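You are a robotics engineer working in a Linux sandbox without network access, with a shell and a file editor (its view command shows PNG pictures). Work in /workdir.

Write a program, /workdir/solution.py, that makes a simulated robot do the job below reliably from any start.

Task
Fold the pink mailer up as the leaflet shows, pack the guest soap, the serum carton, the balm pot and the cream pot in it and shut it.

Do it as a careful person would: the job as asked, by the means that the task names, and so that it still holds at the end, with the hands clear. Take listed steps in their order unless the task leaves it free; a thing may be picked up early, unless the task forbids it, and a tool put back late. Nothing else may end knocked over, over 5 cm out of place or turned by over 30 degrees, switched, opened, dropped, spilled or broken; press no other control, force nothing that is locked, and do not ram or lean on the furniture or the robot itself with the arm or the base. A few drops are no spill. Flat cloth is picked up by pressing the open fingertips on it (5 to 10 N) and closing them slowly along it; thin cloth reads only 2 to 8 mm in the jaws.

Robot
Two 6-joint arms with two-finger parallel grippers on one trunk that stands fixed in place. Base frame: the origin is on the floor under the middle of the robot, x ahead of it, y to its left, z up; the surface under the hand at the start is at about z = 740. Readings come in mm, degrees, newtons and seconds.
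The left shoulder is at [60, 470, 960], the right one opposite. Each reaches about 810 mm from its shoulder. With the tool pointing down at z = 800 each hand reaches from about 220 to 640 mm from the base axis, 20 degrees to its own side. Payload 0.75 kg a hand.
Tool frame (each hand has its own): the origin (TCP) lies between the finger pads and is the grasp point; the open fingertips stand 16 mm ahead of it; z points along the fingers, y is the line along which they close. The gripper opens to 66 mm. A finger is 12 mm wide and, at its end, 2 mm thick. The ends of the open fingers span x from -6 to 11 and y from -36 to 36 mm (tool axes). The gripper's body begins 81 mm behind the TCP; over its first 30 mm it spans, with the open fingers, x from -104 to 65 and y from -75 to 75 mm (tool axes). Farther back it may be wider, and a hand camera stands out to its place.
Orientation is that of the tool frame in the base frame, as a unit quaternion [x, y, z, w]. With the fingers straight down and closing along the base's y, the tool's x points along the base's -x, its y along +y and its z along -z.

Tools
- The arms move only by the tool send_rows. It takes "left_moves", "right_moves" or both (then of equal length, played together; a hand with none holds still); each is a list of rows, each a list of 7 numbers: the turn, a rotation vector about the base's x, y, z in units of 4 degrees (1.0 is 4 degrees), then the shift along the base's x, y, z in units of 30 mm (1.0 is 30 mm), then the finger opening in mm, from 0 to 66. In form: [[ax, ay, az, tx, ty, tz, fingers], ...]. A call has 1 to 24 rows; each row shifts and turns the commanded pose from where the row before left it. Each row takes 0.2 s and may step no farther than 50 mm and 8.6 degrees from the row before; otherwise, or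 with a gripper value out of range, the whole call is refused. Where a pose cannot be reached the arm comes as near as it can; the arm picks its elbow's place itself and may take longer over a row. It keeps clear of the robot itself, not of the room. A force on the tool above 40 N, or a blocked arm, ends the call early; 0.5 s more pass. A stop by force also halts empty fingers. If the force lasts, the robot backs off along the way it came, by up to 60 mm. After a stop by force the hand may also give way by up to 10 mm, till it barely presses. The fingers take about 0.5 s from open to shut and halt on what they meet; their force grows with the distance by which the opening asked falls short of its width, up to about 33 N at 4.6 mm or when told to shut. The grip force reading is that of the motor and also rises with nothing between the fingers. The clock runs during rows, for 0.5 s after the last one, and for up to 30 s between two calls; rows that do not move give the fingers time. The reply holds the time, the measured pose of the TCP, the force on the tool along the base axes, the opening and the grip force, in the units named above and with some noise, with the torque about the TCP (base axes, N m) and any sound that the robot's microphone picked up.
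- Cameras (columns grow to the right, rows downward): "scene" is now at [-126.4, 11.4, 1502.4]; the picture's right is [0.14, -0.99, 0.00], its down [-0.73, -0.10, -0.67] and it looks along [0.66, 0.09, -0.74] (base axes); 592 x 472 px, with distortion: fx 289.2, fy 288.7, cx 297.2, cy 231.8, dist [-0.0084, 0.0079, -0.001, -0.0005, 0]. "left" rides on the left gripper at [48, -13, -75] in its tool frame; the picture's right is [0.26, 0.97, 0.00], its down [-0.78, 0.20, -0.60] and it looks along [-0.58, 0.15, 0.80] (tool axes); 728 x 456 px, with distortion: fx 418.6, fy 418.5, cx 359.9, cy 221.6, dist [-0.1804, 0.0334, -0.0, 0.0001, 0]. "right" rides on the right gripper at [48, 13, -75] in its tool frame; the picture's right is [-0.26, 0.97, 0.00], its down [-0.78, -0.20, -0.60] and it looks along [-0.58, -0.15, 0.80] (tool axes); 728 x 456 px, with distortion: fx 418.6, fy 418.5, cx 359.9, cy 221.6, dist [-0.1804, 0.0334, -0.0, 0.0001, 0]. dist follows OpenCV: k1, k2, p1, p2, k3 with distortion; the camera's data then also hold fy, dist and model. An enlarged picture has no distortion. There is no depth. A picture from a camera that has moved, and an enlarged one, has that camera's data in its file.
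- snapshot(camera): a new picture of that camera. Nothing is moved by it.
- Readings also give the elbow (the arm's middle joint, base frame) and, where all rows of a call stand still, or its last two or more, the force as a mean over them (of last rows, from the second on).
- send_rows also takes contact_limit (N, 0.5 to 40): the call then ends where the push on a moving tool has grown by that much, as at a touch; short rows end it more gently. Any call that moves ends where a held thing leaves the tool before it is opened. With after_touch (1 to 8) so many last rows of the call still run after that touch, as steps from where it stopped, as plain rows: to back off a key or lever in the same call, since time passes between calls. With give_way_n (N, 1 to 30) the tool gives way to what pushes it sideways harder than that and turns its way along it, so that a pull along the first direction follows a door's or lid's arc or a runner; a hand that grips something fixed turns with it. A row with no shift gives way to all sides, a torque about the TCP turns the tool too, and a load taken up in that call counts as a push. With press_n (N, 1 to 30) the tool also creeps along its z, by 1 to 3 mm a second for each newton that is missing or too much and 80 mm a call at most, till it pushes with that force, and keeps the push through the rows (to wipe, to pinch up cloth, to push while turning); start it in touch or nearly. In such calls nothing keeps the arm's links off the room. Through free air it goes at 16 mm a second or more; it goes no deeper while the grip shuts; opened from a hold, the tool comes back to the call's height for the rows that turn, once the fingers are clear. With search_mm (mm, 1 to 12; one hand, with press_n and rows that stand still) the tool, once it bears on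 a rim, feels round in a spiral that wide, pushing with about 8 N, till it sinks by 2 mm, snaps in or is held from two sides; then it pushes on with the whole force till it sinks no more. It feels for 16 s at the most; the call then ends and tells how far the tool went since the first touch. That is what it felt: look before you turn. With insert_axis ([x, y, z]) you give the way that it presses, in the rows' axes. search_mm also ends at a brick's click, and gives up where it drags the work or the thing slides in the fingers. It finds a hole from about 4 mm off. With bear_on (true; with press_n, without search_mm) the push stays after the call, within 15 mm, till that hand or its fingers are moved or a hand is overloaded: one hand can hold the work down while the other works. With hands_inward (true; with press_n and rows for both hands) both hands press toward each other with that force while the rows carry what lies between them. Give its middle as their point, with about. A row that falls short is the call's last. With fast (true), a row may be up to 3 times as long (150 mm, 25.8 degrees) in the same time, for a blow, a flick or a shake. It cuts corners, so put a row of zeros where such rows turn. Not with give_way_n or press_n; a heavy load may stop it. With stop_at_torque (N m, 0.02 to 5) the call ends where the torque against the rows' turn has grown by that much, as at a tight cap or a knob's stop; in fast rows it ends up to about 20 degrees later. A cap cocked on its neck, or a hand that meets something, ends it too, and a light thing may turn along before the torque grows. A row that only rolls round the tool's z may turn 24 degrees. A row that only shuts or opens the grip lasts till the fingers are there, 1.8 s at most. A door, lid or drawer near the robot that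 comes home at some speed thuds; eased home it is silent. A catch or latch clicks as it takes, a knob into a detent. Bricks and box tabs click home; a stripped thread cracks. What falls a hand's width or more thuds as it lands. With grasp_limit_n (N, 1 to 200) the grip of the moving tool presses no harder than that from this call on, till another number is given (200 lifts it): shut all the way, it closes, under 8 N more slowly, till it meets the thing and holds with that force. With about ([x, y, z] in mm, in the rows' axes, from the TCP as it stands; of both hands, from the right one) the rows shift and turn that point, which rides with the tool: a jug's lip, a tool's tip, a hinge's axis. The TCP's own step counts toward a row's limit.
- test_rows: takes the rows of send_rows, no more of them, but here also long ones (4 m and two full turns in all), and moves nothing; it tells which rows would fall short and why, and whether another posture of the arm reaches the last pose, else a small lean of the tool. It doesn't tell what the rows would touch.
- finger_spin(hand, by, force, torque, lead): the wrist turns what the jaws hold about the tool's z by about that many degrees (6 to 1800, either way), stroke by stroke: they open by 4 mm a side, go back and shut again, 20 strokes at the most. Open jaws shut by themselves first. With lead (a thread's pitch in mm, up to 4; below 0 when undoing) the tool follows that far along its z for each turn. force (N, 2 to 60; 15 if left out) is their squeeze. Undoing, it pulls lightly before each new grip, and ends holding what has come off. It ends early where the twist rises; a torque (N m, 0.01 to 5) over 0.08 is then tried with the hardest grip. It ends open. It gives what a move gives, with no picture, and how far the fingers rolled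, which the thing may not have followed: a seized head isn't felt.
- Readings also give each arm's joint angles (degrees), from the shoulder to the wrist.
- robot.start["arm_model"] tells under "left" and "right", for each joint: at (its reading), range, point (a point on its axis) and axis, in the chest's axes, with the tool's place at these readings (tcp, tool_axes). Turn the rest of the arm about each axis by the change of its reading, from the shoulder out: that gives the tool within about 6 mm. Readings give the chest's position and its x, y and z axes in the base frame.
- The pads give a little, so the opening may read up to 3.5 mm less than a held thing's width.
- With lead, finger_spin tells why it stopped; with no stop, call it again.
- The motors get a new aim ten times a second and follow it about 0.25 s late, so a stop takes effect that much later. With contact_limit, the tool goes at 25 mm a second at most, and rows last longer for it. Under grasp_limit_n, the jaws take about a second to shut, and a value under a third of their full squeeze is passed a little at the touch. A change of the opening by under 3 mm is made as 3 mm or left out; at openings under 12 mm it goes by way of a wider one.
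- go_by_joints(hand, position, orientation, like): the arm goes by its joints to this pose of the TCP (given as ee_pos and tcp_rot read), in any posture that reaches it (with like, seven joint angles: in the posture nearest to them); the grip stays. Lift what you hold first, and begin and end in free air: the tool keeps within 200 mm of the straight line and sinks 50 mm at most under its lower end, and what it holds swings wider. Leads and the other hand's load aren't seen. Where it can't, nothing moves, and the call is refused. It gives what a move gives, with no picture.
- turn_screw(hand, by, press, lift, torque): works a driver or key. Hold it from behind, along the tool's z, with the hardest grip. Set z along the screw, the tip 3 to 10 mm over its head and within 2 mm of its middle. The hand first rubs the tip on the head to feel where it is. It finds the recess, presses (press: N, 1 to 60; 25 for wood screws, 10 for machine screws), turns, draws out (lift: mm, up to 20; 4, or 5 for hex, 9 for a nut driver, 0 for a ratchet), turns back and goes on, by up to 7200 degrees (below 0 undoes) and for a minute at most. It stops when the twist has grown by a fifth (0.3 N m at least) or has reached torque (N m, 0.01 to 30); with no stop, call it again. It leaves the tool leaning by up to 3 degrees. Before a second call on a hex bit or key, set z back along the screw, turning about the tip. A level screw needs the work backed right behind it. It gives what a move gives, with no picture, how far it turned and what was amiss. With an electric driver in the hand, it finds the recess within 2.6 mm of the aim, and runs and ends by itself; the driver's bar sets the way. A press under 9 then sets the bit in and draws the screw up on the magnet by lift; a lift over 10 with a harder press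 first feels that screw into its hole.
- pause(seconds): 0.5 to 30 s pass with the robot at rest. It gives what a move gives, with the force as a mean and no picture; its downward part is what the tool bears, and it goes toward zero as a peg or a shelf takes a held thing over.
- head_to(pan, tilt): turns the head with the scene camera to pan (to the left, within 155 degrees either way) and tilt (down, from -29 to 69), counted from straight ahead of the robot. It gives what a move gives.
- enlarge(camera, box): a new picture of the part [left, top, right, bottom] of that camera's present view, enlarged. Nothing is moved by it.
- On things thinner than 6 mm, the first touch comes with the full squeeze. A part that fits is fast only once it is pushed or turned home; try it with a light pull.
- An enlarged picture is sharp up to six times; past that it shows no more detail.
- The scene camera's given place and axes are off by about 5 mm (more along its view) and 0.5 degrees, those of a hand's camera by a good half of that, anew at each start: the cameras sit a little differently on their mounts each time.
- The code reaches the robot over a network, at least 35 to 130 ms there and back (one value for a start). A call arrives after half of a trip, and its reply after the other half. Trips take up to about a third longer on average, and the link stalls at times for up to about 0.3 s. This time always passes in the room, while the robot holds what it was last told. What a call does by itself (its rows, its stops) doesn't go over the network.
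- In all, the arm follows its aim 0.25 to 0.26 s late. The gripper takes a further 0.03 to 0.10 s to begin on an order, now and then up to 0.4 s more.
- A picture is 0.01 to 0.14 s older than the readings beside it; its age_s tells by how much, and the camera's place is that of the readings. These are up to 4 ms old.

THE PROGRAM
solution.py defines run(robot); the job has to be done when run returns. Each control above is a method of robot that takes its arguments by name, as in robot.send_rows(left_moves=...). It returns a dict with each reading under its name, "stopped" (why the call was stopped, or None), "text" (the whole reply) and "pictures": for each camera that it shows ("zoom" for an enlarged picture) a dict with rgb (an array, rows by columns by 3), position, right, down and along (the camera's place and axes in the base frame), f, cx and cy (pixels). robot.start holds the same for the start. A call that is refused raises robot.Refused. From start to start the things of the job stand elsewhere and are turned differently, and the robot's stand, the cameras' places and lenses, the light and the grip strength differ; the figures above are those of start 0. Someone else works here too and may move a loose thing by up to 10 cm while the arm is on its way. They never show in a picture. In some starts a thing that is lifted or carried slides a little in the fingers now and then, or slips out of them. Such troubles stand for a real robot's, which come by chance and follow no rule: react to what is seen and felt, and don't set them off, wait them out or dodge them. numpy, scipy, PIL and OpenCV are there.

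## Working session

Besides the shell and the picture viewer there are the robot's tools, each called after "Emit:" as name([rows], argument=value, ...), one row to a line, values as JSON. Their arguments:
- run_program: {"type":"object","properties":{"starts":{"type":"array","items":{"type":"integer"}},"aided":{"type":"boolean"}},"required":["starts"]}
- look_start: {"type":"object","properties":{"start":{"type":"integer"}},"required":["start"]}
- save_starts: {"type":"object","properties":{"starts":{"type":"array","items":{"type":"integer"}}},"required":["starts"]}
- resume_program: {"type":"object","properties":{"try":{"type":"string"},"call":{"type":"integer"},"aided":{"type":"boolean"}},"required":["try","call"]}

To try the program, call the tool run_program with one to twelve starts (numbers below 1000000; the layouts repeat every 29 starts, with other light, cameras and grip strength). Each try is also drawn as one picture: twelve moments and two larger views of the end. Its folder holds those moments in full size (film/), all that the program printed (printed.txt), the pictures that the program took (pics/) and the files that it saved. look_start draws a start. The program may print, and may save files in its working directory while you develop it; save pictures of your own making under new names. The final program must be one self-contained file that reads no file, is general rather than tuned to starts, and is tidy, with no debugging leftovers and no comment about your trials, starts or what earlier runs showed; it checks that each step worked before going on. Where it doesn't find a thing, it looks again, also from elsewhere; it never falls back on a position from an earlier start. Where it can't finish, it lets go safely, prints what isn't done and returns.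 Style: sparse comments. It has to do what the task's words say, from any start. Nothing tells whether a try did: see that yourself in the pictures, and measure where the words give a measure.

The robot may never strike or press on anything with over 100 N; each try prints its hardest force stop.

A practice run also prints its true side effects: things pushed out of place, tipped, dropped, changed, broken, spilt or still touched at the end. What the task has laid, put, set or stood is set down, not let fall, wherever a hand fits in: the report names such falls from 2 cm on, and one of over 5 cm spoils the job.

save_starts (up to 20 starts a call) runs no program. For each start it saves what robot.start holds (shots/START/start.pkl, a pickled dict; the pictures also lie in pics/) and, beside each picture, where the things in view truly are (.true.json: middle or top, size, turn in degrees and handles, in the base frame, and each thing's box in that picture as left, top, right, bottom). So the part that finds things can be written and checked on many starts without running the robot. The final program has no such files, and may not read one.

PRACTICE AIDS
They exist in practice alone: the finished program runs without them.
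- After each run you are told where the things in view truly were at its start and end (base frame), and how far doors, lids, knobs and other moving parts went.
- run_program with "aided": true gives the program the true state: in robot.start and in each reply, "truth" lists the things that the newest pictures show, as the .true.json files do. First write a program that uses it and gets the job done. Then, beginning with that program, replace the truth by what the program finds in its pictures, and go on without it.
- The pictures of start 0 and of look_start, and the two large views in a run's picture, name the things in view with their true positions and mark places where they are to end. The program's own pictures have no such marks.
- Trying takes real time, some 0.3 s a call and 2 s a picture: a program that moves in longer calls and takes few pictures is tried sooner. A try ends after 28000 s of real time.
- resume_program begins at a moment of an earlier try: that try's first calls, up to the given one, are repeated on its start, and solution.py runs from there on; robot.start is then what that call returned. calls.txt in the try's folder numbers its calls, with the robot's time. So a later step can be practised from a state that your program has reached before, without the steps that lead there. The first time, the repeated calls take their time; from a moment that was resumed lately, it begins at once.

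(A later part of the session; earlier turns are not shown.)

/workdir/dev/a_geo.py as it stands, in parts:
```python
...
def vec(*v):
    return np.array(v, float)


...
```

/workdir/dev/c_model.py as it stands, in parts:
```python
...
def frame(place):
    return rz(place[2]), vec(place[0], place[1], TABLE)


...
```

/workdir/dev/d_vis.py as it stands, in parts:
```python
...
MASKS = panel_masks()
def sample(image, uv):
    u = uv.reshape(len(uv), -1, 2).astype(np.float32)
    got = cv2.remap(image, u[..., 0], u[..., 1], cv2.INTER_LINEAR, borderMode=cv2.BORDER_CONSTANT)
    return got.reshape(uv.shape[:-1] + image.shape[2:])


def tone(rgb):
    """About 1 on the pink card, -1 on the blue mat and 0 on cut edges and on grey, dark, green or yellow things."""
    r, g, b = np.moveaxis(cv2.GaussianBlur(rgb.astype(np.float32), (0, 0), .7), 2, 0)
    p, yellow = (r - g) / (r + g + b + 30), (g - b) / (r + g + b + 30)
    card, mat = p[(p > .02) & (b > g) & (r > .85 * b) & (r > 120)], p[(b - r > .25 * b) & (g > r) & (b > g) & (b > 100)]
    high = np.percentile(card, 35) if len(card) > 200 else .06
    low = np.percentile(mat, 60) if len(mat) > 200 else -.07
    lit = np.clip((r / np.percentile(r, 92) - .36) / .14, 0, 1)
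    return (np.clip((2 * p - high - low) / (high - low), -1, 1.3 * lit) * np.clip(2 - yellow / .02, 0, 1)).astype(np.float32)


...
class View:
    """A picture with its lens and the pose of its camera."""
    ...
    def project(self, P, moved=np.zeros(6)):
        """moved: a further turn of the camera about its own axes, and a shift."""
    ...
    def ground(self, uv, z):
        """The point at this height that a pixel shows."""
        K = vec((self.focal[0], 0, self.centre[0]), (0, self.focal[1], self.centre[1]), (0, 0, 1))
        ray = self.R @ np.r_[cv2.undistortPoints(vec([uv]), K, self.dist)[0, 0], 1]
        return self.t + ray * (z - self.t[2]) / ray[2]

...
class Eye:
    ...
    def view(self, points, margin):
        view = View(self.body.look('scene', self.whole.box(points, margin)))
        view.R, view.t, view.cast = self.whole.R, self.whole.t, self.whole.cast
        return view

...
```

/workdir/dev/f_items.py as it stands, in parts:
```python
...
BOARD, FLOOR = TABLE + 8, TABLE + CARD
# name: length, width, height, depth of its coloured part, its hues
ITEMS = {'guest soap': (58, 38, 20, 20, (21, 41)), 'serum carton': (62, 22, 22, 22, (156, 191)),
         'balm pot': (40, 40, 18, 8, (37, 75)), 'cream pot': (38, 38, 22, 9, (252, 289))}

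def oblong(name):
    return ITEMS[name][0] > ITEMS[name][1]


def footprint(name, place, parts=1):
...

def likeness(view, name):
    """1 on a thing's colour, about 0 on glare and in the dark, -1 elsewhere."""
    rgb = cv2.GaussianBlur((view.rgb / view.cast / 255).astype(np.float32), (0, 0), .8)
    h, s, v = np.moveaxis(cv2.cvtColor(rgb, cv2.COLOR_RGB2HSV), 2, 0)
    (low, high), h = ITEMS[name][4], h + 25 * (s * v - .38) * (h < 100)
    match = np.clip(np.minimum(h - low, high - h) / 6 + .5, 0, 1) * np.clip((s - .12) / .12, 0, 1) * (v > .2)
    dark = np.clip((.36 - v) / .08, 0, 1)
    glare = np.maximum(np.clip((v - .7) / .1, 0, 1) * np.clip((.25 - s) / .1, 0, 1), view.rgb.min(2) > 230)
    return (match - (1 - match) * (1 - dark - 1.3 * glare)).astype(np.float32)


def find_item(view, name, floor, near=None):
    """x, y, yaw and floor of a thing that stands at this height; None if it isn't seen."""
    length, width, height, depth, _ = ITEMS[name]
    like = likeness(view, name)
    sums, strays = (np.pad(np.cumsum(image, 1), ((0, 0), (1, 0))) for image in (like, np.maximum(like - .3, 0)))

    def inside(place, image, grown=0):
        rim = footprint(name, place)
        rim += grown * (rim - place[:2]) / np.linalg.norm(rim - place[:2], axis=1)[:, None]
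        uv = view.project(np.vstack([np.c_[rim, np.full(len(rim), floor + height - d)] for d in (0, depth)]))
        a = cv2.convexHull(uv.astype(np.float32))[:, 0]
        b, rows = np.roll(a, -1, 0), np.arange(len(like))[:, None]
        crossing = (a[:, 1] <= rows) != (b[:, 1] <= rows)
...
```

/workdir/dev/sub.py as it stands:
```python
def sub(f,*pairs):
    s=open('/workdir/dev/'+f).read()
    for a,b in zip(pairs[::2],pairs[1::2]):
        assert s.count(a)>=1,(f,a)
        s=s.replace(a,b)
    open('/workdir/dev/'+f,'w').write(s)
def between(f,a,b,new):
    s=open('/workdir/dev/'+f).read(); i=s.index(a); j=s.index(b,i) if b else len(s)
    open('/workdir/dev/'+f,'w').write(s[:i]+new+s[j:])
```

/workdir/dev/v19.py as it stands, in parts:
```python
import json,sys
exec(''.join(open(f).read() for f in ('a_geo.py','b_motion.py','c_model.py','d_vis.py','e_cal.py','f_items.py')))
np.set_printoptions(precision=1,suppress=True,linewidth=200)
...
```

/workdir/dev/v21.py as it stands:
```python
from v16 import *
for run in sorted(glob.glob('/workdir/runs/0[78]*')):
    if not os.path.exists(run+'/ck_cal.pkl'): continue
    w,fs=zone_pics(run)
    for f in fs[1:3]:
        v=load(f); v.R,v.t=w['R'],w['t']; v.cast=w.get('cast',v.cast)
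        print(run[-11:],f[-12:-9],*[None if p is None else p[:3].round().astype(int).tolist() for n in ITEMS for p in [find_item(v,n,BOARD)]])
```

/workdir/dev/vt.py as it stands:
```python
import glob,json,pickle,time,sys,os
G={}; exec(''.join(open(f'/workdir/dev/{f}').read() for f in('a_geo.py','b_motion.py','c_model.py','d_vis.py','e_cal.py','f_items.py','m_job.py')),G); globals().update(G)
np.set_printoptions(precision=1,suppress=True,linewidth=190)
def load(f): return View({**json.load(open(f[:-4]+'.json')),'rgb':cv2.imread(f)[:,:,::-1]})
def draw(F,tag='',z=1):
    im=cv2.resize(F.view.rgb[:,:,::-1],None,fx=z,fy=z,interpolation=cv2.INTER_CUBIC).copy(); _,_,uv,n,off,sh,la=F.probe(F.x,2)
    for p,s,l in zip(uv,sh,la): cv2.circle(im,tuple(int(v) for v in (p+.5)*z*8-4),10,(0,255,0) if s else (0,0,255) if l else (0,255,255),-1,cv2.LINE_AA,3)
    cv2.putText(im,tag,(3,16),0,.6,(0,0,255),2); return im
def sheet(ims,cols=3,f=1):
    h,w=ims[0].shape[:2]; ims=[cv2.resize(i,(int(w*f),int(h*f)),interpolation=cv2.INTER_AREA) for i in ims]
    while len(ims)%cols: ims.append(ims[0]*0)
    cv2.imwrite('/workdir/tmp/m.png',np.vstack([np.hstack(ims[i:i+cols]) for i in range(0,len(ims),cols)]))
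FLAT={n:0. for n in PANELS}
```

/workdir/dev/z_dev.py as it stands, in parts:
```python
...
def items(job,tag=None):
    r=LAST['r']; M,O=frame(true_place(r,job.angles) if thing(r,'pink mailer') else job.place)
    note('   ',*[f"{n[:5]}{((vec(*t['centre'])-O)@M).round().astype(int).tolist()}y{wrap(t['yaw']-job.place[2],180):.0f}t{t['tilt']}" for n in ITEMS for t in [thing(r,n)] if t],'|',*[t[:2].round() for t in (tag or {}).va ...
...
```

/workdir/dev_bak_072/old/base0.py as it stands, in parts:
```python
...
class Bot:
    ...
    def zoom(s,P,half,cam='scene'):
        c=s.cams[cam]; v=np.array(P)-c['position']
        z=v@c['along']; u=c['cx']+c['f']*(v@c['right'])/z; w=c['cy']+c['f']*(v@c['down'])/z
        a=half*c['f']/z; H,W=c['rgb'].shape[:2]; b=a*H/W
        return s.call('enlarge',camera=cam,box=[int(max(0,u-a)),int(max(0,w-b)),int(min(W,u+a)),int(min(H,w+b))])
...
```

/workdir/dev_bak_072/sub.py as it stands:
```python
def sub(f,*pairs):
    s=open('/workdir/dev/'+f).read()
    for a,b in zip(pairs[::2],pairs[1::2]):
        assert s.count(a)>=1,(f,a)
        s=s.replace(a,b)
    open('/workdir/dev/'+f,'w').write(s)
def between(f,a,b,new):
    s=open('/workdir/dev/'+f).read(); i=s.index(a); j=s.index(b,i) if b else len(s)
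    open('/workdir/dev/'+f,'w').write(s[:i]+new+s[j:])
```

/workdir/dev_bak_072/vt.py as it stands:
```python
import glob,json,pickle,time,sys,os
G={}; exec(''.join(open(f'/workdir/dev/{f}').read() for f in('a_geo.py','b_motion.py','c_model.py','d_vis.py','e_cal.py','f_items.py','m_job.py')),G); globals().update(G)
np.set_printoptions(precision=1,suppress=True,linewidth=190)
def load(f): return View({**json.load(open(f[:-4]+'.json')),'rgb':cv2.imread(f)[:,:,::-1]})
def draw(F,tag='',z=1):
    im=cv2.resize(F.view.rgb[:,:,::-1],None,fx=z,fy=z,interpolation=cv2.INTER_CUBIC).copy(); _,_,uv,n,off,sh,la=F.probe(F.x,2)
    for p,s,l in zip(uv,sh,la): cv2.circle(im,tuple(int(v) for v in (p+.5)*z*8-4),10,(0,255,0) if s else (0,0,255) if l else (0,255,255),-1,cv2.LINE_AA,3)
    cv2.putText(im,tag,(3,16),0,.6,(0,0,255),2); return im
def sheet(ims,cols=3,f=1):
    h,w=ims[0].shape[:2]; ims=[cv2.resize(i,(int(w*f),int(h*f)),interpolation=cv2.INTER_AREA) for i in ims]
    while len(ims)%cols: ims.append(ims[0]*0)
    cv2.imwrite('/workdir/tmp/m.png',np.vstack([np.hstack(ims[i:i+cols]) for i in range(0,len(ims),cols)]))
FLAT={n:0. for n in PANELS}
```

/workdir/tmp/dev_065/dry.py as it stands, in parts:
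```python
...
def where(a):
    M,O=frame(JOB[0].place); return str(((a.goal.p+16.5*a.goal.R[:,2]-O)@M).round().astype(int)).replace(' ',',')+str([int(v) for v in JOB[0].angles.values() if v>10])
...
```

```bash
cd /workdir/dev; export OMP_NUM_THREADS=1; cat > v22.py <<'E'
from vt import *
rows=[]
for d in sorted(glob.glob('/workdir/shots/*'),key=lambda d:int(d.split('/')[-1])):
    s=int(d.split('/')[-1])
    for cam in ('scene','left','right'):
        v=load(f'{d}/pics/000_{cam}.png')
        G=np.array([(x,y,740.) for x in range(280,600,6) for y in range(-450,450,6)]); uv=v.project(G)
        ok=np.all((uv>2)&(uv<v.size-2),1)&(((G-v.t)@v.R[:,2])/np.linalg.norm(G-v.t,axis=1)>.65); c=sample(v.rgb.astype(np.float32),uv[ok]); r,g,b=c.T
        mat=c[(b>r+.12*b)&(g>r+.06*b)]; card=c[(r>g*1.08)&(b>g)&(r>90)]
        rows.append((s,cam,np.median(mat,0) if len(mat)>30 else np.zeros(3),np.median(card,0) if len(card)>30 else np.zeros(3),v.cast))
pickle.dump(rows,open('/workdir/tmp/expo.pkl','wb'))
for cam in ('scene','left','right'):
    R=[r for r in rows if r[1]==cam]; R.sort(key=lambda r:r[2][1]); print(cam,np.percentile([r[2][1] for r in R],(10,50,90)))
    for r in R[:3]+R[-4:]: print('  ',r[0],r[2],r[3],r[4]*100)
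    R.sort(key=lambda r:r[4][0]/r[4][2]); print('  r/b',[(r[0],(r[4]*100).round().tolist()) for r in R[:2]+R[-2:]])
    R.sort(key=lambda r:r[4][1]); print('  g',[(r[0],(r[4]*100).round().tolist()) for r in R[:2]+R[-2:]])
E
python3 v22.py
```

```text
scene [153.5 175.6 201.1]
   14 [108.2 143.1 186.9] [207.2 167.8 188.5] [ 94.7  96.7 108.6]
   1031 [108.6 143.3 189.5] [207.1 170.  193.7] [ 92.3  96.1 111.6]
   1030 [119.1 145.4 178.6] [229.  206.5 236.2] [ 88.2  96.6 115.3]
   1071 [166.7 212.2 251.3] [253.4 232.2 247.8] [ 93.3  97.5 109.2]
   1079 [165.  212.9 253.8] [251.8 230.3 252.4] [ 90.3  96.2 113.6]
   1039 [188.4 220.5 252. ] [183.6 138.8 150. ] [ 97.5  97.  105.5]
   1014 [198.2 253.6 253. ] [224.5 193.4 248.4] [ 96.6  98.9 103.9]
  r/b [(1056, [86.0, 97.0, 117.0]), (1016, [87.0, 98.0, 115.0]), (1036, [102.0, 96.0, 102.0]), (1017, [103.0, 95.0, 102.0])]
  g [(1063, [101.0, 95.0, 104.0]), (15, [93.0, 95.0, 112.0]), (1022, [96.0, 98.0, 105.0]), (1014, [97.0, 99.0, 104.0])]
left [125.9 154.7 187.5]
   1025 [32.  38.3 37.6] [0. 0. 0.] [ 90.5 101.8 106.6]
   1028 [58.8 68.9 74.6] [198.8 157.7 177.4] [ 91.4  99.4 109.2]
   1010 [62.9 71.5 81. ] [170.1 128.  187.7] [ 92.9  98.4 108.3]
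   1046 [166.5 207.7 253.8] [0. 0. 0.] [ 96.4  96.8 106.6]
   1002 [168.  209.7 253.9] [214.  162.2 177.3] [ 97.   97.8 105.2]
   1023 [165.6 211.2 254.1] [232.9 185.  199.6] [ 94.  100.1 105.5]
   13 [166.9 214.3 253.4] [250.2 199.6 227.4] [ 92.4  97.4 110.5]
  r/b [(6, [87.0, 97.0, 116.0]), (1005, [88.0, 98.0, 114.0]), (3, [100.0, 98.0, 101.0]), (11, [102.0, 97.0, 100.0])]
  g [(1041, [98.0, 95.0, 107.0]), (1068, [97.0, 95.0, 107.0]), (1043, [93.0, 100.0, 107.0]), (1025, [90.0, 102.0, 107.0])]
right [131.2 153.3 187.1]
   1029 [ 70.8  93.6 119.8] [214.9 185.7 208.4] [ 88.9  97.3 112.9]
   1075 [ 77.1 103.4 140.6] [180.  150.  169.6] [ 91.6  96.7 111.2]
   1034 [ 84.9 112.9 153.7] [229.3 190.1 217.5] [ 90.2  96.4 112.9]
   1045 [158.9 210.9 254.4] [254.1 228.3 250.4] [ 94.5  97.1 108.9]
   1039 [169.2 213.  254. ] [254.  229.6 250.7] [ 95.7  96.  108. ]
   1002 [182.9 225.9 254.4] [104.2  93.2 104.8] [ 97.   97.3 105.7]
   16 [176.2 231.5 254.3] [108.7  99.8 116.8] [ 92.9  96.5 110.5]
  r/b [(15, [88.0, 94.0, 118.0]), (1079, [88.0, 95.0, 117.0]), (1044, [104.0, 95.0, 101.0]), (1009, [110.0, 93.0, 97.0])]
  g [(1009, [110.0, 93.0, 97.0]), (8, [95.0, 94.0, 112.0]), (27, [96.0, 99.0, 106.0]), (1014, [96.0, 99.0, 104.0])]
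```

```bash
cd /workdir/dev; export OMP_NUM_THREADS=1; python3 - <<'E'
from vt import *
ims=[]
for s in (14,1030,1071,1079,1039,1014,1056,1017):
    im=cv2.imread(f'/workdir/shots/{s}/pics/000_scene.png')[130:380,130:480].copy(); cv2.putText(im,str(s),(3,20),0,.7,(0,0,255),2); ims.append(im)
for s,c in ((1025,'left'),(1028,'left'),(1009,'right'),(1029,'right')):
    im=cv2.imread(f'/workdir/shots/{s}/pics/000_{c}.png'); cv2.putText(im,str(s)+c,(3,40),0,1.4,(0,0,255),3); ims.append(im)
sheet(ims,4,1)
E
```

```text
(no output)
```

View /workdir/tmp/m.png

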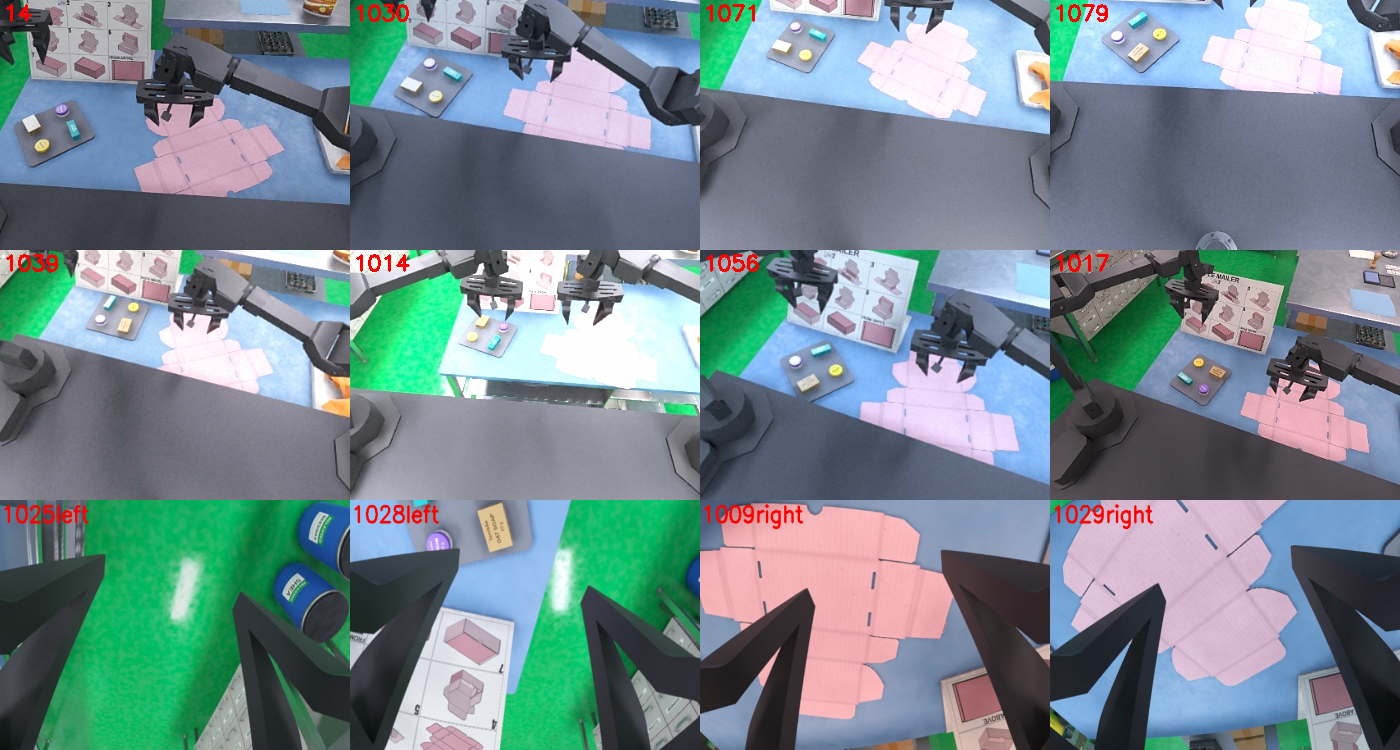

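```bash
cd /workdir/dev; export OMP_NUM_THREADS=1; cat > v23.py <<'E'
from vt import *
for run in sorted(glob.glob('/workdir/runs/081*')+glob.glob('/workdir/runs/073*')):
    o=[]
    sc=sorted(glob.glob(run+'/pics/*scene.png')); z=sorted(glob.glob(run+'/pics/*zoom.png'))
    for f in (sc[-1],z[0],z[2],z[10],z[-1]):
        c=cv2.imread(f)[:,:,::-1].reshape(-1,3).astype(float); r,g,b=c.T; m=c[(b>r+.12*b)&(g>r+.06*b)&(b>100)]
        o.append(f"{np.median(m[:,1]):.0f}/{c.mean():.0f}")
    l=sorted(glob.glob(run+'/pics/*left.png'))
    for f in (l[1],l[3],l[-2],l[-1]):
        c=cv2.imread(f)[:,:,::-1].reshape(-1,3).astype(float); r,g,b=c.T; m=c[(b>r+.12*b)&(g>r+.06*b)&(b>100)]
        o.append(f"L{np.median(m[:,1]):.0f}/{c.mean():.0f}")
    print(run[-11:],*o)
E
python3 v23.py; sed -n 75,250p d_vis.py
```

```text
/073_start1 174/127 157/139 159/158 153/154 155/150 L179/161 L163/158 L166/127 L197/140
/073_start2 148/114 148/124 150/165 149/143 147/139 L145/123 L139/123 L127/94 L139/103
073_start20 165/114 149/117 137/156 139/129 133/133 L147/133 L137/113 L115/93 L152/113
073_start28 172/115 149/100 154/159 146/127 139/119 L166/127 L176/141 L157/111 L127/102
/073_start3 166/119 150/131 154/173 155/149 153/148 L154/149 L153/147 L136/100 L151/109
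/073_start4 134/114 130/132 139/157 136/136 136/132 L134/139 L138/132 L130/96 L124/95
/073_start6 139/113 141/122 142/153 136/137 137/136 L153/147 L149/138 L129/113 L154/124
/073_start7 156/118 143/140 143/153 136/136 136/131 L134/127 L128/126 L152/89 L144/97
081_start11 152/109 142/126 143/155 139/135 138/144 L136/122 L142/130 L151/118 L146/104
081_start12 169/119 150/144 156/151 138/143 145/154 L158/146 L140/133 L163/122 L159/113
081_start13 196/141 180/158 172/187 167/166 172/160 L200/186 L194/174 L204/158 L199/155
081_start14 141/95 121/106 122/133 123/119 119/126 L123/104 L148/131 L129/93 L126/89
081_start15 178/128 159/144 161/174 159/158 159/172 L171/171 L172/162 L156/126 L183/131
081_start16 155/111 136/122 137/139 130/133 129/141 L148/163 L160/153 L164/123 L160/119
081_start17 140/106 138/111 140/164 140/135 138/139 L137/128 L161/141 L133/110 L145/110
081_start18 172/119 149/122 151/175 153/148 150/157 L135/142 L160/151 L131/100 L154/108
/081_start5 136/106 132/103 132/149 132/108 127/123 L173/147 L154/129 L111/100 L173/117
/081_start9 169/121 151/134 155/175 155/151 150/159 L154/141 L140/126 L154/115 L143/107
        """moved: a further turn of the camera about its own axes, and a shift."""
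        V = (P - self.t - moved[3:]) @ self.R @ rv(moved[:3])
        xy = V[..., :2] / np.maximum(V[..., 2:], 5)
        if self.dist is not None:
            k1, k2, p1, p2, k3 = self.dist
            x, y = xy[..., 0], xy[..., 1]
            r = np.minimum(x * x + y * y, 2.5)
            s = 1 + r * (k1 + r * (k2 + r * k3))
            xy = np.stack([x * s + 2 * p1 * x * y + p2 * (r + 2 * x * x),
                           y * s + p1 * (r + 2 * y * y) + 2 * p2 * x * y], -1)
        return self.centre + self.focal * xy

    def ground(self, uv, z):
        """The point at this height that a pixel shows."""
        K = vec((self.focal[0], 0, self.centre[0]), (0, self.focal[1], self.centre[1]), (0, 0, 1))
        ray = self.R @ np.r_[cv2.undistortPoints(vec([uv]), K, self.dist)[0, 0], 1]
        return self.t + ray * (z - self.t[2]) / ray[2]

    def scale(self, P):
        """Pixels to a millimetre at P."""
        return self.focal[0] / ((P - self.t) @ self.R[:, 2])

    def box(self, points, margin):
        """The part of the picture that shows the points and so many millimetres round them."""
        uv = self.project(points)
        low, high = uv.min(0), uv.max(0)
        half = np.clip(((high - low + 2 * margin * self.scale(points.mean(0))) / self.size).max(), 1 / 6, 1) * self.size / 2
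        low = np.clip((low + high) / 2 - half, 0, self.size - 2 * half)
        return [*low, *(low + 2 * half)]


class Fit:
    """Matches the mailer's cut edges to a picture.

    Its state: a correction of the camera (6), the mailer's place (3), its backward tilt and the flaps' angles."""

    def __init__(self, view, place, angles):
        self.view = view
        self.guess = np.r_[np.zeros(6), place, 0, [angles[name] for name in FLAPS]]
        self.x = self.guess.copy()
        self.scale = view.scale(frame(place)[1])
        self.width = max(2.5, 3.2 * self.scale)

    def frames(self, x):
        M, origin = frame(x[6:9])
        origin, M = origin + M @ (np.eye(3) - rx(-x[9])) @ vec(0, 56.5 * np.sign(x[9]), 0), M @ rx(-x[9])
        R, t = map(np.array, zip(*fold(dict(zip(FLAPS, x[10:]))).values()))
        return M @ R, origin + t @ M.T

    def edges(self, x):
        """The edge points that should show: their flat places, panels, pixels, normals and which lie before card."""
        R, t = self.frames(x)
        eye = self.view.t + x[3:6]
        P, N = np.einsum('nij,nj->ni', R[OWNER], EDGE) + t[OWNER], np.einsum('nij,nj->ni', R[OWNER], NORMAL)
        ray = (eye - P) / np.linalg.norm(eye - P, axis=1)[:, None]
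        cut, face = (ray * N).sum(1), (ray * R[OWNER, :, 2]).sum(1)
        start, way = (P + 3.5 * N - t[:, None]) @ R, ray @ R
        far = (CARD / 2 - start[..., 2]) / np.where(np.abs(way[..., 2]) < 1e-3, 1e-3, way[..., 2])
        cell = np.clip(start[..., :2] + far[..., None] * way[..., :2] + 224.5, 0, 511).astype(int)
        hit = MASKS[np.arange(len(NAMES))[:, None], cell[..., 1], cell[..., 0]] & (np.arange(len(NAMES))[:, None] != OWNER)
        backed = hit.any(0)
        flat = EDGE + np.outer(np.sign(face) * (cut < 0), CARD / 2 * UP) + .4 * NORMAL
        cut = (cut > .4) & ~BENT
        P = np.einsum('nij,nj->ni', R[OWNER], flat) + t[OWNER]
        uv = self.view.project(P, x[:6])
        along = self.view.project(P + np.cross(R[OWNER, :, 2], N), x[:6]) - uv
        n = along[:, ::-1] * (1, -1) / (np.linalg.norm(along, axis=1)[:, None] + 1e-9)
        n *= np.sign(((self.view.project(P + N, x[:6]) - uv) * n).sum(1))[:, None]
        keep = ~(hit & (far > -4)).any(0) & (~backed | cut) & np.all((uv > 3) & (uv < self.view.size - 4), 1)
        return flat[keep], OWNER[keep], uv[keep], n[keep], backed[keep], cut[keep]

    def probe(self, x, reach):
        """For each edge point: how far off along its normal the picture has the edge, and whether it shows or lacks it."""
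        flat, owner, uv, n, backed, cut = self.edges(x)
        if not len(uv):
            return flat, owner, uv, n, np.zeros(0), np.zeros(0, bool), np.zeros(0, bool)
        w, half = int(round(2 * self.width)), int(np.ceil(2 * reach * self.scale))
        s = np.arange(-half - 2 * w, half + 2 * w + 1) / 2
        v = sample(self.view.tone, uv[:, None] + s[:, None] * n[:, None])
        inner, middle, outer = v[:, :-2 * w], v[:, w:-w], v[:, 2 * w:]
        soft = cv2.blur(v, (w + 1 | 1, 1))
        step = (soft[:, w // 2:-2 * w + w // 2] - soft[:, w + w // 2:-w + w // 2]) * (outer < -.55) * ((inner > .3) | cut[:, None] & (inner > -.3))
        valley = 2.5 * (np.minimum(inner, outer) - middle) * (np.minimum(inner, outer) > .5) * cut[:, None]
        response, s = np.maximum(step, valley), s[w:-w]
        best = (response * (np.abs(s) <= half / 2) * (1 - .3 * np.abs(s) / half)).argmax(1)
        peak = response[np.arange(len(uv)), best]
        weight = np.maximum(response - .6 * peak[:, None], 0) * (np.abs(s - s[best, None]) <= w / 2)
        shown = peak > .6
        near = v[:, half + w:half + 3 * w + 1]
        lacking = ~shown & ((near.min(1) > .5) | (near.max(1) < -.55))
        return flat, owner, uv, n, (weight * s).sum(1) / (weight.sum(1) + 1e-9), shown, lacking

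    def tally(self, x, reach=2):
        """How many edge points of each panel the picture shows, and how many it lacks."""
        _, owner, _, _, _, shown, lacking = self.probe(x, reach)
        return np.bincount(owner[shown], minlength=len(NAMES)), np.bincount(owner[lacking], minlength=len(NAMES))

    def score(self, x, reach=2):
        shown, lacking = self.tally(x, reach)
        return shown.sum() - lacking.sum()

    def refine(self, spread, reaches):
        """Least squares, from coarse to fine; spread is how far each part of the state may be off the guess."""
        free = np.flatnonzero(spread)
        self.info = np.diag(1 / spread[free] ** 2)
        for reach in reaches:
            flat, owner, uv, n, off, shown, _ = self.probe(self.x, reach)
            if shown.sum() < 12:
                break
            flat, owner, uv, n, off = flat[shown], owner[shown], uv[shown], n[shown], off[shown] / self.scale

            def moved(x):
                R, t = self.frames(x)
                P = np.einsum('nij,nj->ni', R[owner], flat) + t[owner]
                return ((self.view.project(P, x[:6]) - uv) * n).sum(1) / self.scale

            J = np.stack([moved(self.x + .1 * np.eye(len(self.x))[i]) / .1 for i in free], 1)
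            noise, change = max(1, reach / 3), np.zeros(len(free))
            for tolerance in (reach, reach / 2, reach / 4, reach / 4):
                weight = 1 / (1 + ((off - J @ change) / max(tolerance, .6)) ** 2) ** 2 / noise ** 2
                self.info = J.T @ (weight[:, None] * J) + np.diag(1 / spread[free] ** 2)
                change = np.linalg.solve(self.info, J.T @ (weight * off) + (self.guess - self.x)[free] / spread[free] ** 2)
            self.x[free] += change
        self.spread = np.zeros(len(self.x))
        self.spread[free] = np.sqrt(np.diag(np.linalg.inv(self.info)))

    def scan(self, name):
        """Tries a flap at all angles; tells whether another one suits the picture clearly better."""
        i = 10 + FLAPS.index(name)
        trials = np.tile(self.x, (100, 1))
        trials[:, i] = np.linspace(-50, 150, 100) if name not in ('back', 'lid') else self.x[i] + np.linspace(-60, 60, 100)
        scores = np.array([self.score(x, 3) for x in trials]) - np.abs(trials[:, i] - self.x[i]) / 12
        if scores.max() < self.score(self.x, 3) + 4:
            return False
        self.x[i] = self.guess[i] = trials[scores.argmax(), i]
        return True

    def search(self, turn, span):
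        """Looks for the silhouette within span millimetres and turn degrees of the guess."""
        cell, half = 4, int(span + 380) // 4
        grid = cell * np.stack(np.meshgrid(*[np.arange(-half, half + 1.)] * 2), -1) + self.x[6:8]
        ground = sample(self.view.tone, self.view.project(np.dstack([grid, np.full(grid.shape[:2], TABLE)])))
        ground = np.sign(ground) * np.clip(2 * np.abs(ground) - .7, 0, 1)
        found = []
        for yaw in self.x[8] + np.arange(-turn, turn + 1, 3):
            shape = np.zeros((191, 191), np.float32)
            for R, t, name in zip(*self.frames(np.r_[self.x[:8], yaw, self.x[9:]]), NAMES):
                ray = np.c_[PANELS[name][3], np.full(len(PANELS[name][3]), CARD)] @ R.T + t - self.view.t
                shadow = self.view.t[:2] + ray[:, :2] * (TABLE - self.view.t[2]) / ray[:, 2:]
                cv2.fillPoly(shape, [np.round(((shadow - self.x[6:8]) / cell + 95) * 8).astype(np.int32)], 1, shift=3)
            ring = cv2.dilate(shape, np.ones((9, 9), np.uint8)) - shape
            _, best, _, at = cv2.minMaxLoc(cv2.matchTemplate(ground, shape - ring, cv2.TM_CCORR))
            found.append((best, *(self.x[6:8] + cell * (vec(*at) + 95 - half)), yaw))
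        self.x[6:9] = self.guess[6:9] = max(found)[1:]

    def follow(self, doubt, tilt):
        """Fits place and angles, starting from what was expected; tells whether the mailer is there."""
        spread = np.r_[np.zeros(6), 15, 15, 6, tilt, [doubt[name] for name in FLAPS]]
        self.refine(spread, (12, 8, 5, 3, 2))
        untried = {name for name in FLAPS if doubt[name]}
        for _ in range(4):
            shown, lacking = self.tally(self.x)
            wrong = [name for name, s, l in zip(NAMES, shown, lacking) if l >= 4 and l > .5 * s]
            wrong += [PANELS[name][0] for name in wrong]
            if shown.sum() < lacking.sum():
                break
            for name in [name for name in FLAPS if name in wrong and name in untried]:
                untried.remove(name)
                if self.scan(name):
                    break
            else:
                break
            self.refine(spread, (5, 3, 2))
        shown, lacking = self.tally(self.x)
        return shown.sum() >= 25 and shown.sum() > 3 * lacking.sum()
```

```bash
cd /workdir/dev; export OMP_NUM_THREADS=1; cat > v24.py <<'E'
from vt import *
# card and mat colours (by truth) in all start pictures
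D=[]
pts=np.array([(x,y) for x in range(-210,211,5) for y in range(-140,280,5)]); inside=cv2.erode(MASKS.any(0).astype(np.uint8),np.ones((31,31))); ring=cv2.dilate(MASKS.any(0).astype(np.uint8),np.ones((81,81)))-cv2.dilate(MASKS.any(0).astype(np.uint8),np.ones((41,41)))
for d in sorted(glob.glob('/workdir/shots/*'),key=lambda d:int(d.split('/')[-1])):
    s=int(d.split('/')[-1]); T=json.load(open(f'{d}/pics/000_scene.true.json')); T=T if isinstance(T,list) else T.get('things',T)
    m=[t for t in T if t['name']=='pink mailer']
    if not m: continue
    M,O=frame(vec(*m[0]['centre'][:2],m[0]['yaw']))
    for cam in ('scene','right'):
        v=load(f'{d}/pics/000_{cam}.png'); o=[]
        for mask in (inside,ring):
            P=pts[mask[pts[:,1]+224,pts[:,0]+224]>0]; P=O+np.c_[P,0*P[:,0]]@M.T; uv=v.project(P)
            ok=np.all((uv>2)&(uv<v.size-2),1)&(((P-v.t)@v.R[:,2])/np.linalg.norm(P-v.t,axis=1)>.65)
            if ok.sum()<30: break
            c=sample(v.rgb.astype(np.float32),uv[ok]); t=sample(v.tone,uv[ok]); k=(c[:,0]>150)&(c[:,0]>=c[:,1]-3) if mask is inside else (c[:,2]>110)&(c[:,2]>c[:,0]*1.1)
            if k.sum()<30: break
            o.append((np.median(c[k],0),np.percentile(t[k],(15,50,85))))
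        else: D.append((s,cam,*o[0],*o[1]))
pickle.dump(D,open('/workdir/tmp/cm.pkl','wb'))
for r in sorted(D,key=lambda r:r[3][0])[:12]+sorted(D,key=lambda r:-r[5][1])[:5]: print(r[0],r[1],r[2],r[3]*100,r[4],r[5]*100)
Y=np.array([(r[2][1]-r[2][2])/(r[2].sum()+30) for r in D]); print(np.percentile(Y,(0,5,50,95,99,100))*100)
E
python3 v24.py
```

```text
1002 right [254.7 254.4 254.6] [34.2 35.  42. ] [187.4 228.9 254.7] [-100.   -93.9  -78.2]
1014 scene [254.7 254.7 254.7] [36.5 37.2 37.9] [213.8 254.4 254.5] [-56.4 -45.3 -14.8]
1019 scene [254.8 251.6 254.8] [42.  48.6 61.5] [147.9 200.4 252.1] [-100.   -88.     4.2]
1039 scene [254.5 243.5 252.1] [45.2 60.8 86.7] [182.9 218.3 252.3] [-100.   -87.8  -64.8]
1066 right [254.6 248.3 254.6] [50.5 65.5 89.9] [160.2 212.6 253.5] [-100.   -97.6  -56.7]
1045 right [254.9 246.3 254.9] [50.7 70.5 98. ] [162.  214.2 254.8] [-100.   -94.   -62.3]
16 right [254.5 254.5 254.6] [50.9 51.9 53. ] [175.9 232.6 254.4] [-100.  -100.   -84.1]
1079 scene [254.4 245.2 254.5] [56.9 67.6 87.5] [164.9 213.6 252.9] [-100.   -80.9    9.8]
1014 right [254.7 244.1 254.4] [57.9 76.  93. ] [165.3 210.8 254.2] [-100.   -98.9  -83.6]
1041 scene [254.2 238.1 252.8] [ 65.6  84.4 106.2] [170.3 212.8 252.8] [-99.4 -90.3 -69.9]
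1071 scene [254.6 242.  253.4] [65.9 78.4 91.4] [167.4 213.9 252.7] [-100.   -92.4  -47.7]
1072 scene [241.8 225.7 250. ] [ 67.6  84.  120.3] [157.1 202.2 251.1] [-100.   -95.3  -76.8]
13 scene [254.4 238.  254.1] [ 76.6  87.9 106. ] [144.  147.  167.3] [-100.    17.3   30. ]
1014 scene [254.7 254.7 254.7] [36.5 37.2 37.9] [213.8 254.4 254.5] [-56.4 -45.3 -14.8]
1001 scene [253.7 222.2 240.9] [ 95.6 109.3 121.2] [137.4 169.9 205.1] [-95.  -63.5  19.2]
1030 scene [229.4 207.  236.7] [ 94.6 102.7 112. ] [122.5 136.8 158.8] [-100.   -66.3   -7.3]
1023 scene [241.  213.8 230.7] [ 95.7 108.8 121.4] [144.6 182.7 224.1] [-100.   -76.1   15.2]
[-5.1 -4.4 -3.1 -1.3 -0.1 -0. ]
```

```bash
cd /workdir/dev; export OMP_NUM_THREADS=1; python3 -c "
import json;T=json.load(open('/workdir/shots/1023/pics/000_left.true.json'));print(str(T)[:600])"; cat > v25.py <<'E'
from vt import *
C={n:[] for n in ITEMS}
for f in sorted(glob.glob('/workdir/shots/*/pics/000_left.png')):
    T=json.load(open(f[:-4]+'.true.json')); v=None
    for t in T:
        if t['name'] in ITEMS:
            v=v or load(f); l,u,r,d=map(int,t['box']); c=v.rgb[max(u,0):d,max(l,0):r].reshape(-1,3)
            if not len(c): continue
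            like=likeness(v,t['name'])[max(u,0):d,max(l,0):r].ravel(); c=c[(like>.7)&(c.max(1)<250)]/v.cast
            if len(c)>400: C[t['name']].append(np.median(c/c.max(1)[:,None],0))
for n,c in C.items(): print(n,len(c),*(np.percentile(c,(2,50,98),axis=0)*100).round())
E
python3 v25.py
```

```text
{'time_s': 0.0, 'things': [{'name': 'pink mailer', 'centre': [256.0, -89.0, 741.0], 'size': [186.0, 113.0, 3.0], 'yaw': -73.0, 'tilt': 0, 'foot_top_z': [740.0, 743.0]}, {'name': 'guest soap', 'centre': [362.0, 342.0, 758.0], 'size': [58.0, 38.0, 20.0], 'yaw': 150.0, 'tilt': 0, 'foot_top_z': [748.0, 768.0], 'box': [251, 31, 328, 111]}, {'name': 'pink mailer inside', 'top': [260.0, -88.0, 743.0], 'size': [142.0, 86.0], 'yaw': -73.0}, {'name': 'serum carton', 'centre': [235.0, 309.0, 759.0], 'size': [62.0, 22.0, 22.0], 'yaw': 141.0, 'tilt': 0, 'foot_top_z': [748.0, 770.0]}, {'name': 'balm pot', 'Traceback (most recent call last):
  File "/workdir/dev/v25.py", line 6, in <module>
    if t['name'] in ITEMS:
       ~^^^^^^^^
TypeError: string indices must be integers, not 'str'
```

```bash
cd /workdir/dev; export OMP_NUM_THREADS=1; sed -i "s/\.true.json'));/.true.json'))['things'];/; s/if t\['name'\] in ITEMS:/if t['name'] in ITEMS and 'box' in t:/" v25.py; python3 v25.py
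cat > v26.py <<'E'
# item finder on start pictures of the left hand, also made brighter / darker
from vt import *
def judge(v,T,n):
    p=find_item(v,n,BOARD); t=next((t for t in T if t['name']==n and 'box' in t),None)
    if p is None: return '-' if t else '.'
    uv=v.project(vec(p[0],p[1],BOARD+15)[None])[0]
    if t and t['box'][0]-12<uv[0]<t['box'][2]+12 and t['box'][1]-12<uv[1]<t['box'][3]+12: return '+'
    t=next((t for t in T if t['name']==n),None)
    return '+' if t and np.linalg.norm(p[:2]-t['centre'][:2])<45 else 'X'
part=int(sys.argv[1]); out=[]
for f in sorted(glob.glob('/workdir/shots/*/pics/000_left.png'))[part::2]:
    T=json.load(open(f[:-4]+'.true.json'))['things']; d={**json.load(open(f[:-4]+'.json')),'rgb':cv2.imread(f)[:,:,::-1]}; rgb=d['rgb']; r=[]
    for gain in (1,min(1.5,150/rgb.mean())):
        v=View({**d,'rgb':np.clip(rgb*float(gain),0,255).astype(np.uint8)}); r.append(''.join(judge(v,T,n) for n in ITEMS))
    print(f.split('/')[3],*r)
E
cat > j.sh <<'E'
export OMP_NUM_THREADS=1
python3 v26.py 0 > ../tmp/j0 & python3 v26.py 1 > ../tmp/j1; wait; cat ../tmp/j0 ../tmp/j1 | sort -n > ../tmp/$1
python3 - <<F
R=[l.split() for l in open('../tmp/$1')]
for k in (1,2): print([{c:sum(r[k][i]==c for r in R) for c in '+-X'} for i in range(4)],[(r[0],r[k]) for r in R if 'X' in r[k]][:12])
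F
E
time bash j.sh old
```

```text
guest soap 73 [100.  81.  54.] [100.  84.  57.] [100.  86.  65.]
serum carton 79 [ 20. 100.  94.] [ 33. 100.  96.] [ 50. 100. 100.]
balm pot 55 [100.  85.   6.] [100.  88.  26.] [100.  95.  56.]
cream pot 68 [ 76.  54. 100.] [ 81.  59. 100.] [ 87.  66. 100.]
[{'+': 62, '-': 36, 'X': 3}, {'+': 78, '-': 13, 'X': 2}, {'+': 57, '-': 23, 'X': 5}, {'+': 69, '-': 20, 'X': 0}] [('13', 'XX.-'), ('15', 'X+-+'), ('22', '-+X+'), ('1001', '++X+'), ('1039', '-+X-'), ('1057', '+-X+'), ('1064', '+XX-'), ('1073', 'X-.-')]
[{'+': 42, '-': 48, 'X': 11}, {'+': 76, '-': 9, 'X': 11}, {'+': 54, '-': 15, 'X': 21}, {'+': 53, '-': 36, 'X': 0}] [('2', 'XX-.'), ('3', '++X+'), ('4', 'X..-'), ('6', 'X+++'), ('7', 'X.-.'), ('8', '-.X.'), ('11', '-+X+'), ('13', '-X.-'), ('14', '-+X+'), ('18', '-X+-'), ('21', '+X+-'), ('22', '-+X+')]
real	0m55.116s
user	1m44.693s
sys	0m0.344s
```

```bash
cd /workdir/dev; export OMP_NUM_THREADS=1; python3 - <<'E'
from sub import *
between('f_items.py',"# name: length, width","def oblong",
"""# name: length, width, height, depth of its coloured part, its colour and the range of its hues
ITEMS = {'guest soap': (58, 38, 20, 20, (1, .83, .57), (21, 41)), 'serum carton': (62, 22, 22, 22, (.33, 1, .96), (156, 191)),
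         'balm pot': (40, 40, 18, 8, (1, .88, .26), (37, 75)), 'cream pot': (38, 38, 22, 9, (.81, .59, 1), (252, 289))}


""")
between('f_items.py',"def likeness","def find_item",
'''def likeness(view, name):
    """1 on a thing's colour, about 0 on glare and in the dark, -1 elsewhere."""
    colour, (low, high) = ITEMS[name][4:]
    rgb = cv2.GaussianBlur(view.rgb.astype(np.float32), (0, 0), .8)
    white, clipped, rgb = rgb.min(2) > 230, rgb > 247, rgb / view.cast / 255
    gain = np.where(rgb * ~clipped == (rgb * ~clipped).max(2, keepdims=True), rgb / colour, 0).max(2, keepdims=True)
    rgb = np.where(clipped & ~white[..., None], np.clip(gain * colour, rgb, 1.35 * rgb), rgb)
    h, s, v = np.moveaxis(cv2.cvtColor(rgb.astype(np.float32), cv2.COLOR_RGB2HSV), 2, 0)
    h = h + 25 * (s * np.minimum(v, .9) - .38) * (h < 100)
    tinted = np.clip(np.minimum(h - low, high - h) / 6 + .5, 0, 1) * np.clip((s - .12) / .12, 0, 1) * (v > .2)
    match = tinted * np.clip((s + min(colour) - .66) / .12, 0, 1)
    dark = np.clip((.36 - v) / .08, 0, 1)
    glare = np.max([np.clip((v - .7) / .1, 0, 1) * np.clip((.25 - s) / .1, 0, 1), white, tinted * (v > .5)], 0)
    return (match - (1 - match) * (1 - dark - 1.3 * glare)).astype(np.float32)


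''')
sub('f_items.py',"length, width, height, depth, _ = ITEMS[name]","length, width, height, depth = ITEMS[name][:4]")
E
bash j.sh new
```

```text
[{'+': 65, '-': 34, 'X': 1}, {'+': 78, '-': 14, 'X': 1}, {'+': 57, '-': 27, 'X': 0}, {'+': 71, '-': 18, 'X': 0}] [('13', '-X.-'), ('15', 'X+-+')]
[{'+': 64, '-': 32, 'X': 6}, {'+': 78, '-': 14, 'X': 0}, {'+': 56, '-': 26, 'X': 2}, {'+': 70, '-': 19, 'X': 0}] [('6', 'X+++'), ('7', 'X.-.'), ('14', '++X+'), ('1013', 'X+.+'), ('1029', '++X-'), ('1052', 'X...'), ('1060', 'X++.'), ('1079', 'X+.-')]
```

```bash
cd /workdir/dev; export OMP_NUM_THREADS=1; cat > v27.py <<'E'
from vt import *
ims=[]
for a in sys.argv[1:]:
    s=a.rstrip('b'); f=f'/workdir/shots/{s}/pics/000_left.png'; d={**json.load(open(f[:-4]+'.json')),'rgb':cv2.imread(f)[:,:,::-1]}; rgb=d['rgb']
    v=View({**d,'rgb':np.clip(rgb*float(min(1.5,150/rgb.mean()) if 'b' in a else 1),0,255).astype(np.uint8)}); im=v.rgb[:,:,::-1].copy()
    for n in ITEMS:
        p=find_item(v,n,BOARD)
        if p is not None:
            r=footprint(n,p); uv=v.project(np.c_[r,np.full(len(r),BOARD+ITEMS[n][2])]).astype(np.int32); cv2.polylines(im,[uv],True,(0,0,255),2); cv2.putText(im,n[:2],tuple(uv[0].tolist()),0,1,(0,0,255),2)
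    cv2.putText(im,a,(3,440),0,1.3,(0,0,255),3); ims.append(im)
sheet(ims,4,.48)
E
python3 v27.py 13 15 6b 7b 14b 1013b 1029b 1052b $(awk '$2~/-.*-/{print $1}' ../tmp/new | grep -v '^13$' | head -8)
```

```text
(no output)
```

View /workdir/tmp/m.png

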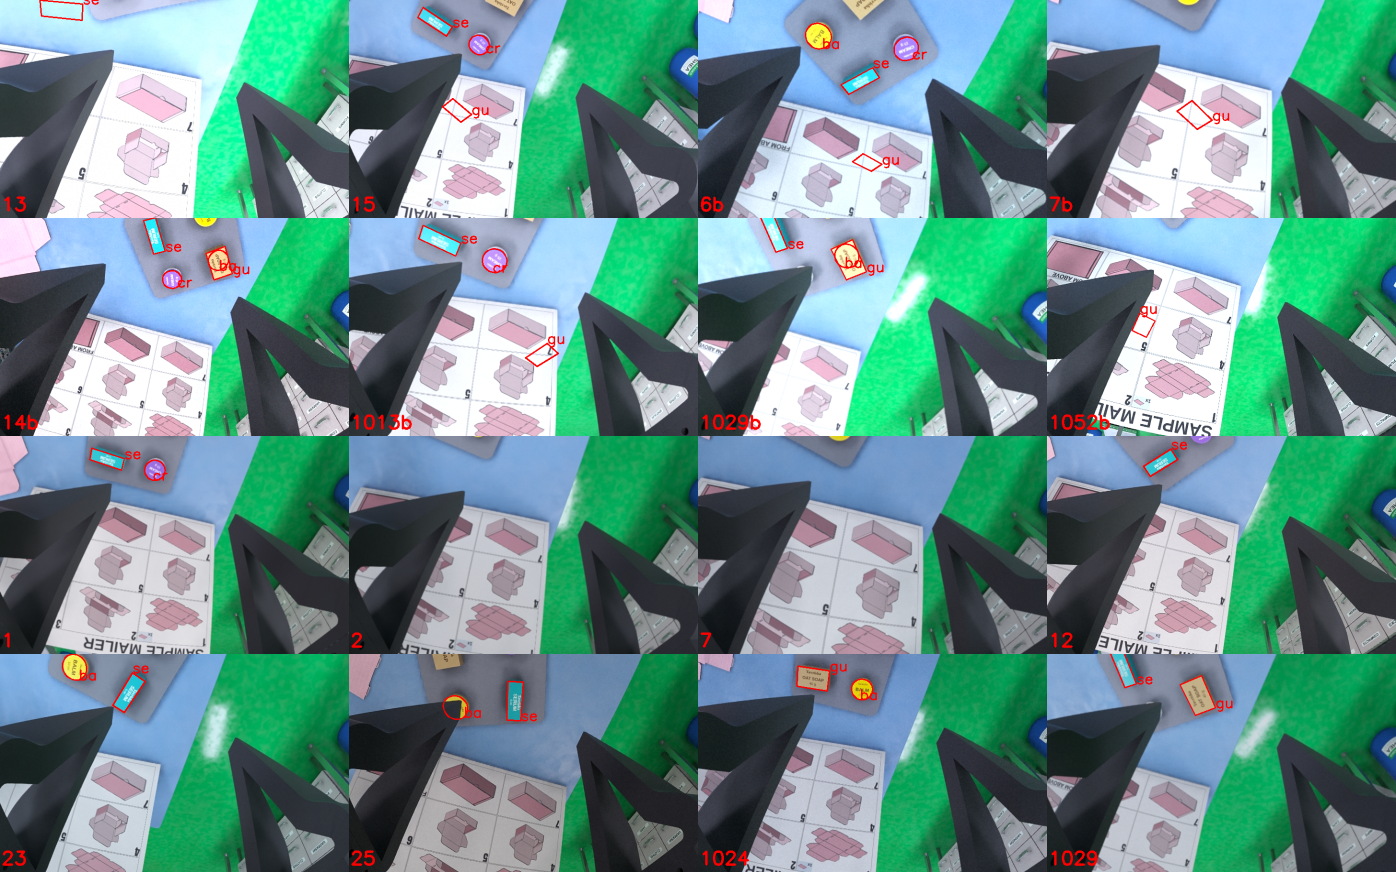

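```bash
cd /workdir/dev; export OMP_NUM_THREADS=1; python3 - <<'E'
from sub import *
sub('f_items.py',"np.maximum(like - .3, 0)","np.maximum(like, 0)","- .66) / .12","- .71) / .12")
sub('d_vis.py',
"""    card, mat = p[(p > .02) & (b > g) & (r > .85 * b) & (r > 120)], p[(b - r > .25 * b) & (g > r) & (b > g) & (b > 100)]
""","""    blue = b[(b > 1.1 * r) & (g > 1.06 * r) & (b > g - 3) & (b > 100)]
    if len(blue) and np.percentile(blue, 60) > 240:  # overexposed: only red still tells card from mat
        p += np.clip((g - 215) / 35, 0, 1) * np.interp(r, (235, 250), (-.04, .05))
    card, mat = p[(p > .02) & (b > g - 3) & (r > .85 * b) & (r > 120)], p[(b - r > .25 * b) & (g > r) & (b > g) & (b > 100)]
""")
E
bash j.sh new; python3 v24.py | head -6; python3 v21.py > ../tmp/v21.txt; grep -c . ../tmp/v21.txt; grep None ../tmp/v21.txt
cat > v28.py <<'E'
from vt import *
for run in sorted(glob.glob('/workdir/runs/'+sys.argv[1])):
    fs=sorted(glob.glob(run+'/pics/*_left.png')); o=[]
    for f in fs:
        if int(f[-12:-9])>200:
            v=load(f); o.append(f[-12:-9]+':'+''.join(n[0] if (p:=find_item(v,n,BOARD,np.r_[v.ground((365,140),765)[:2],0])) is not None else '' for n in ITEMS))
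    print(run[-11:],*o)
E
python3 v28.py '08[12]*'; python3 v28.py '073*'
```

```text
[{'+': 65, '-': 35, 'X': 0}, {'+': 78, '-': 14, 'X': 0}, {'+': 57, '-': 27, 'X': 0}, {'+': 71, '-': 18, 'X': 0}] []
[{'+': 66, '-': 34, 'X': 1}, {'+': 77, '-': 15, 'X': 0}, {'+': 57, '-': 27, 'X': 0}, {'+': 70, '-': 19, 'X': 0}] [('1079', 'X+.-')]
1019 scene [254.8 251.6 254.8] [41.9 48.5 61.4] [147.9 200.4 252.1] [-100.   -88.     4.1]
1079 scene [254.4 245.2 254.5] [56.8 67.5 87.4] [164.9 213.6 252.9] [-100.   -80.9    9.8]
1041 scene [254.2 238.1 252.8] [ 65.6  84.4 106.2] [170.3 212.8 252.8] [-99.4 -90.3 -69.9]
1072 scene [241.8 225.7 250. ] [ 67.7  84.1 120.3] [157.1 202.2 251.1] [-100.   -95.3  -76.8]
26 scene [254.5 228.3 237.8] [ 75.2 101.  124.2] [170.9 201.6 237.3] [-100.   -93.   -76.1]
1002 scene [245.  230.3 238.5] [ 76.2  85.9 104.7] [176.5 209.4 239. ] [-99.3 -81.4 -58.7]
34
/072_start0 568 None None None None
072_start10 562 None None None None
/072_start8 572 None None None None
/073_start4 478 None None [274, 370, 0] [359, 346, 36]
/073_start7 500 None None [362, 393, 0] None
081_start11 463 None [426, 437, 167] [425, 343, 36] [334, 442, 36]
081_start14 558 None None None [361, 304, 48]
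081_start16 424 [332, 279, 16] [397, 391, 8] [423, 299, 0] None
/081_start9 438 None [375, 387, 80] [424, 424, 0] [329, 329, 48]
081_start11 424:g 444:s 470:s 493:b 512:c
081_start12 433:g 456:s 480:b 498:c
081_start13 446:c 468:c 489:c 511:c 533:c
081_start14 471:g 494:s 514:b 536:c 561:c
081_start15 431:g 441:g 467:s 487:b 509:c
081_start16 428: 435:g 455:s 477:b 498: 504:c
081_start17 480:g 505:s 525:b 545:c
081_start18 432:g 457:s 481:b 500:c
/081_start5 416:g 438:s 461:b 483:c
/081_start9 407:g 433: 442:s 461:b 480:c
082_start13 448: 452:c 456: 460: 464: 469: 484:gb 493:gb 502:gb 524:s 546:b 571:c
/073_start1 431:g 454:s 475:b 501:c
/073_start2 419:g 449:g 473:s 493:b 516:c
073_start20 431: 438:g 460:s 480:b 506:c
073_start28 468:g 488:s 508:b 526:c
/073_start3 451:g 473:s 497:b 520:c
/073_start4 425:g 451:s 475: 483:c
/073_start6 423:g 449:s 474:b 498:c
/073_start7 429:g 452:s 476:c
```

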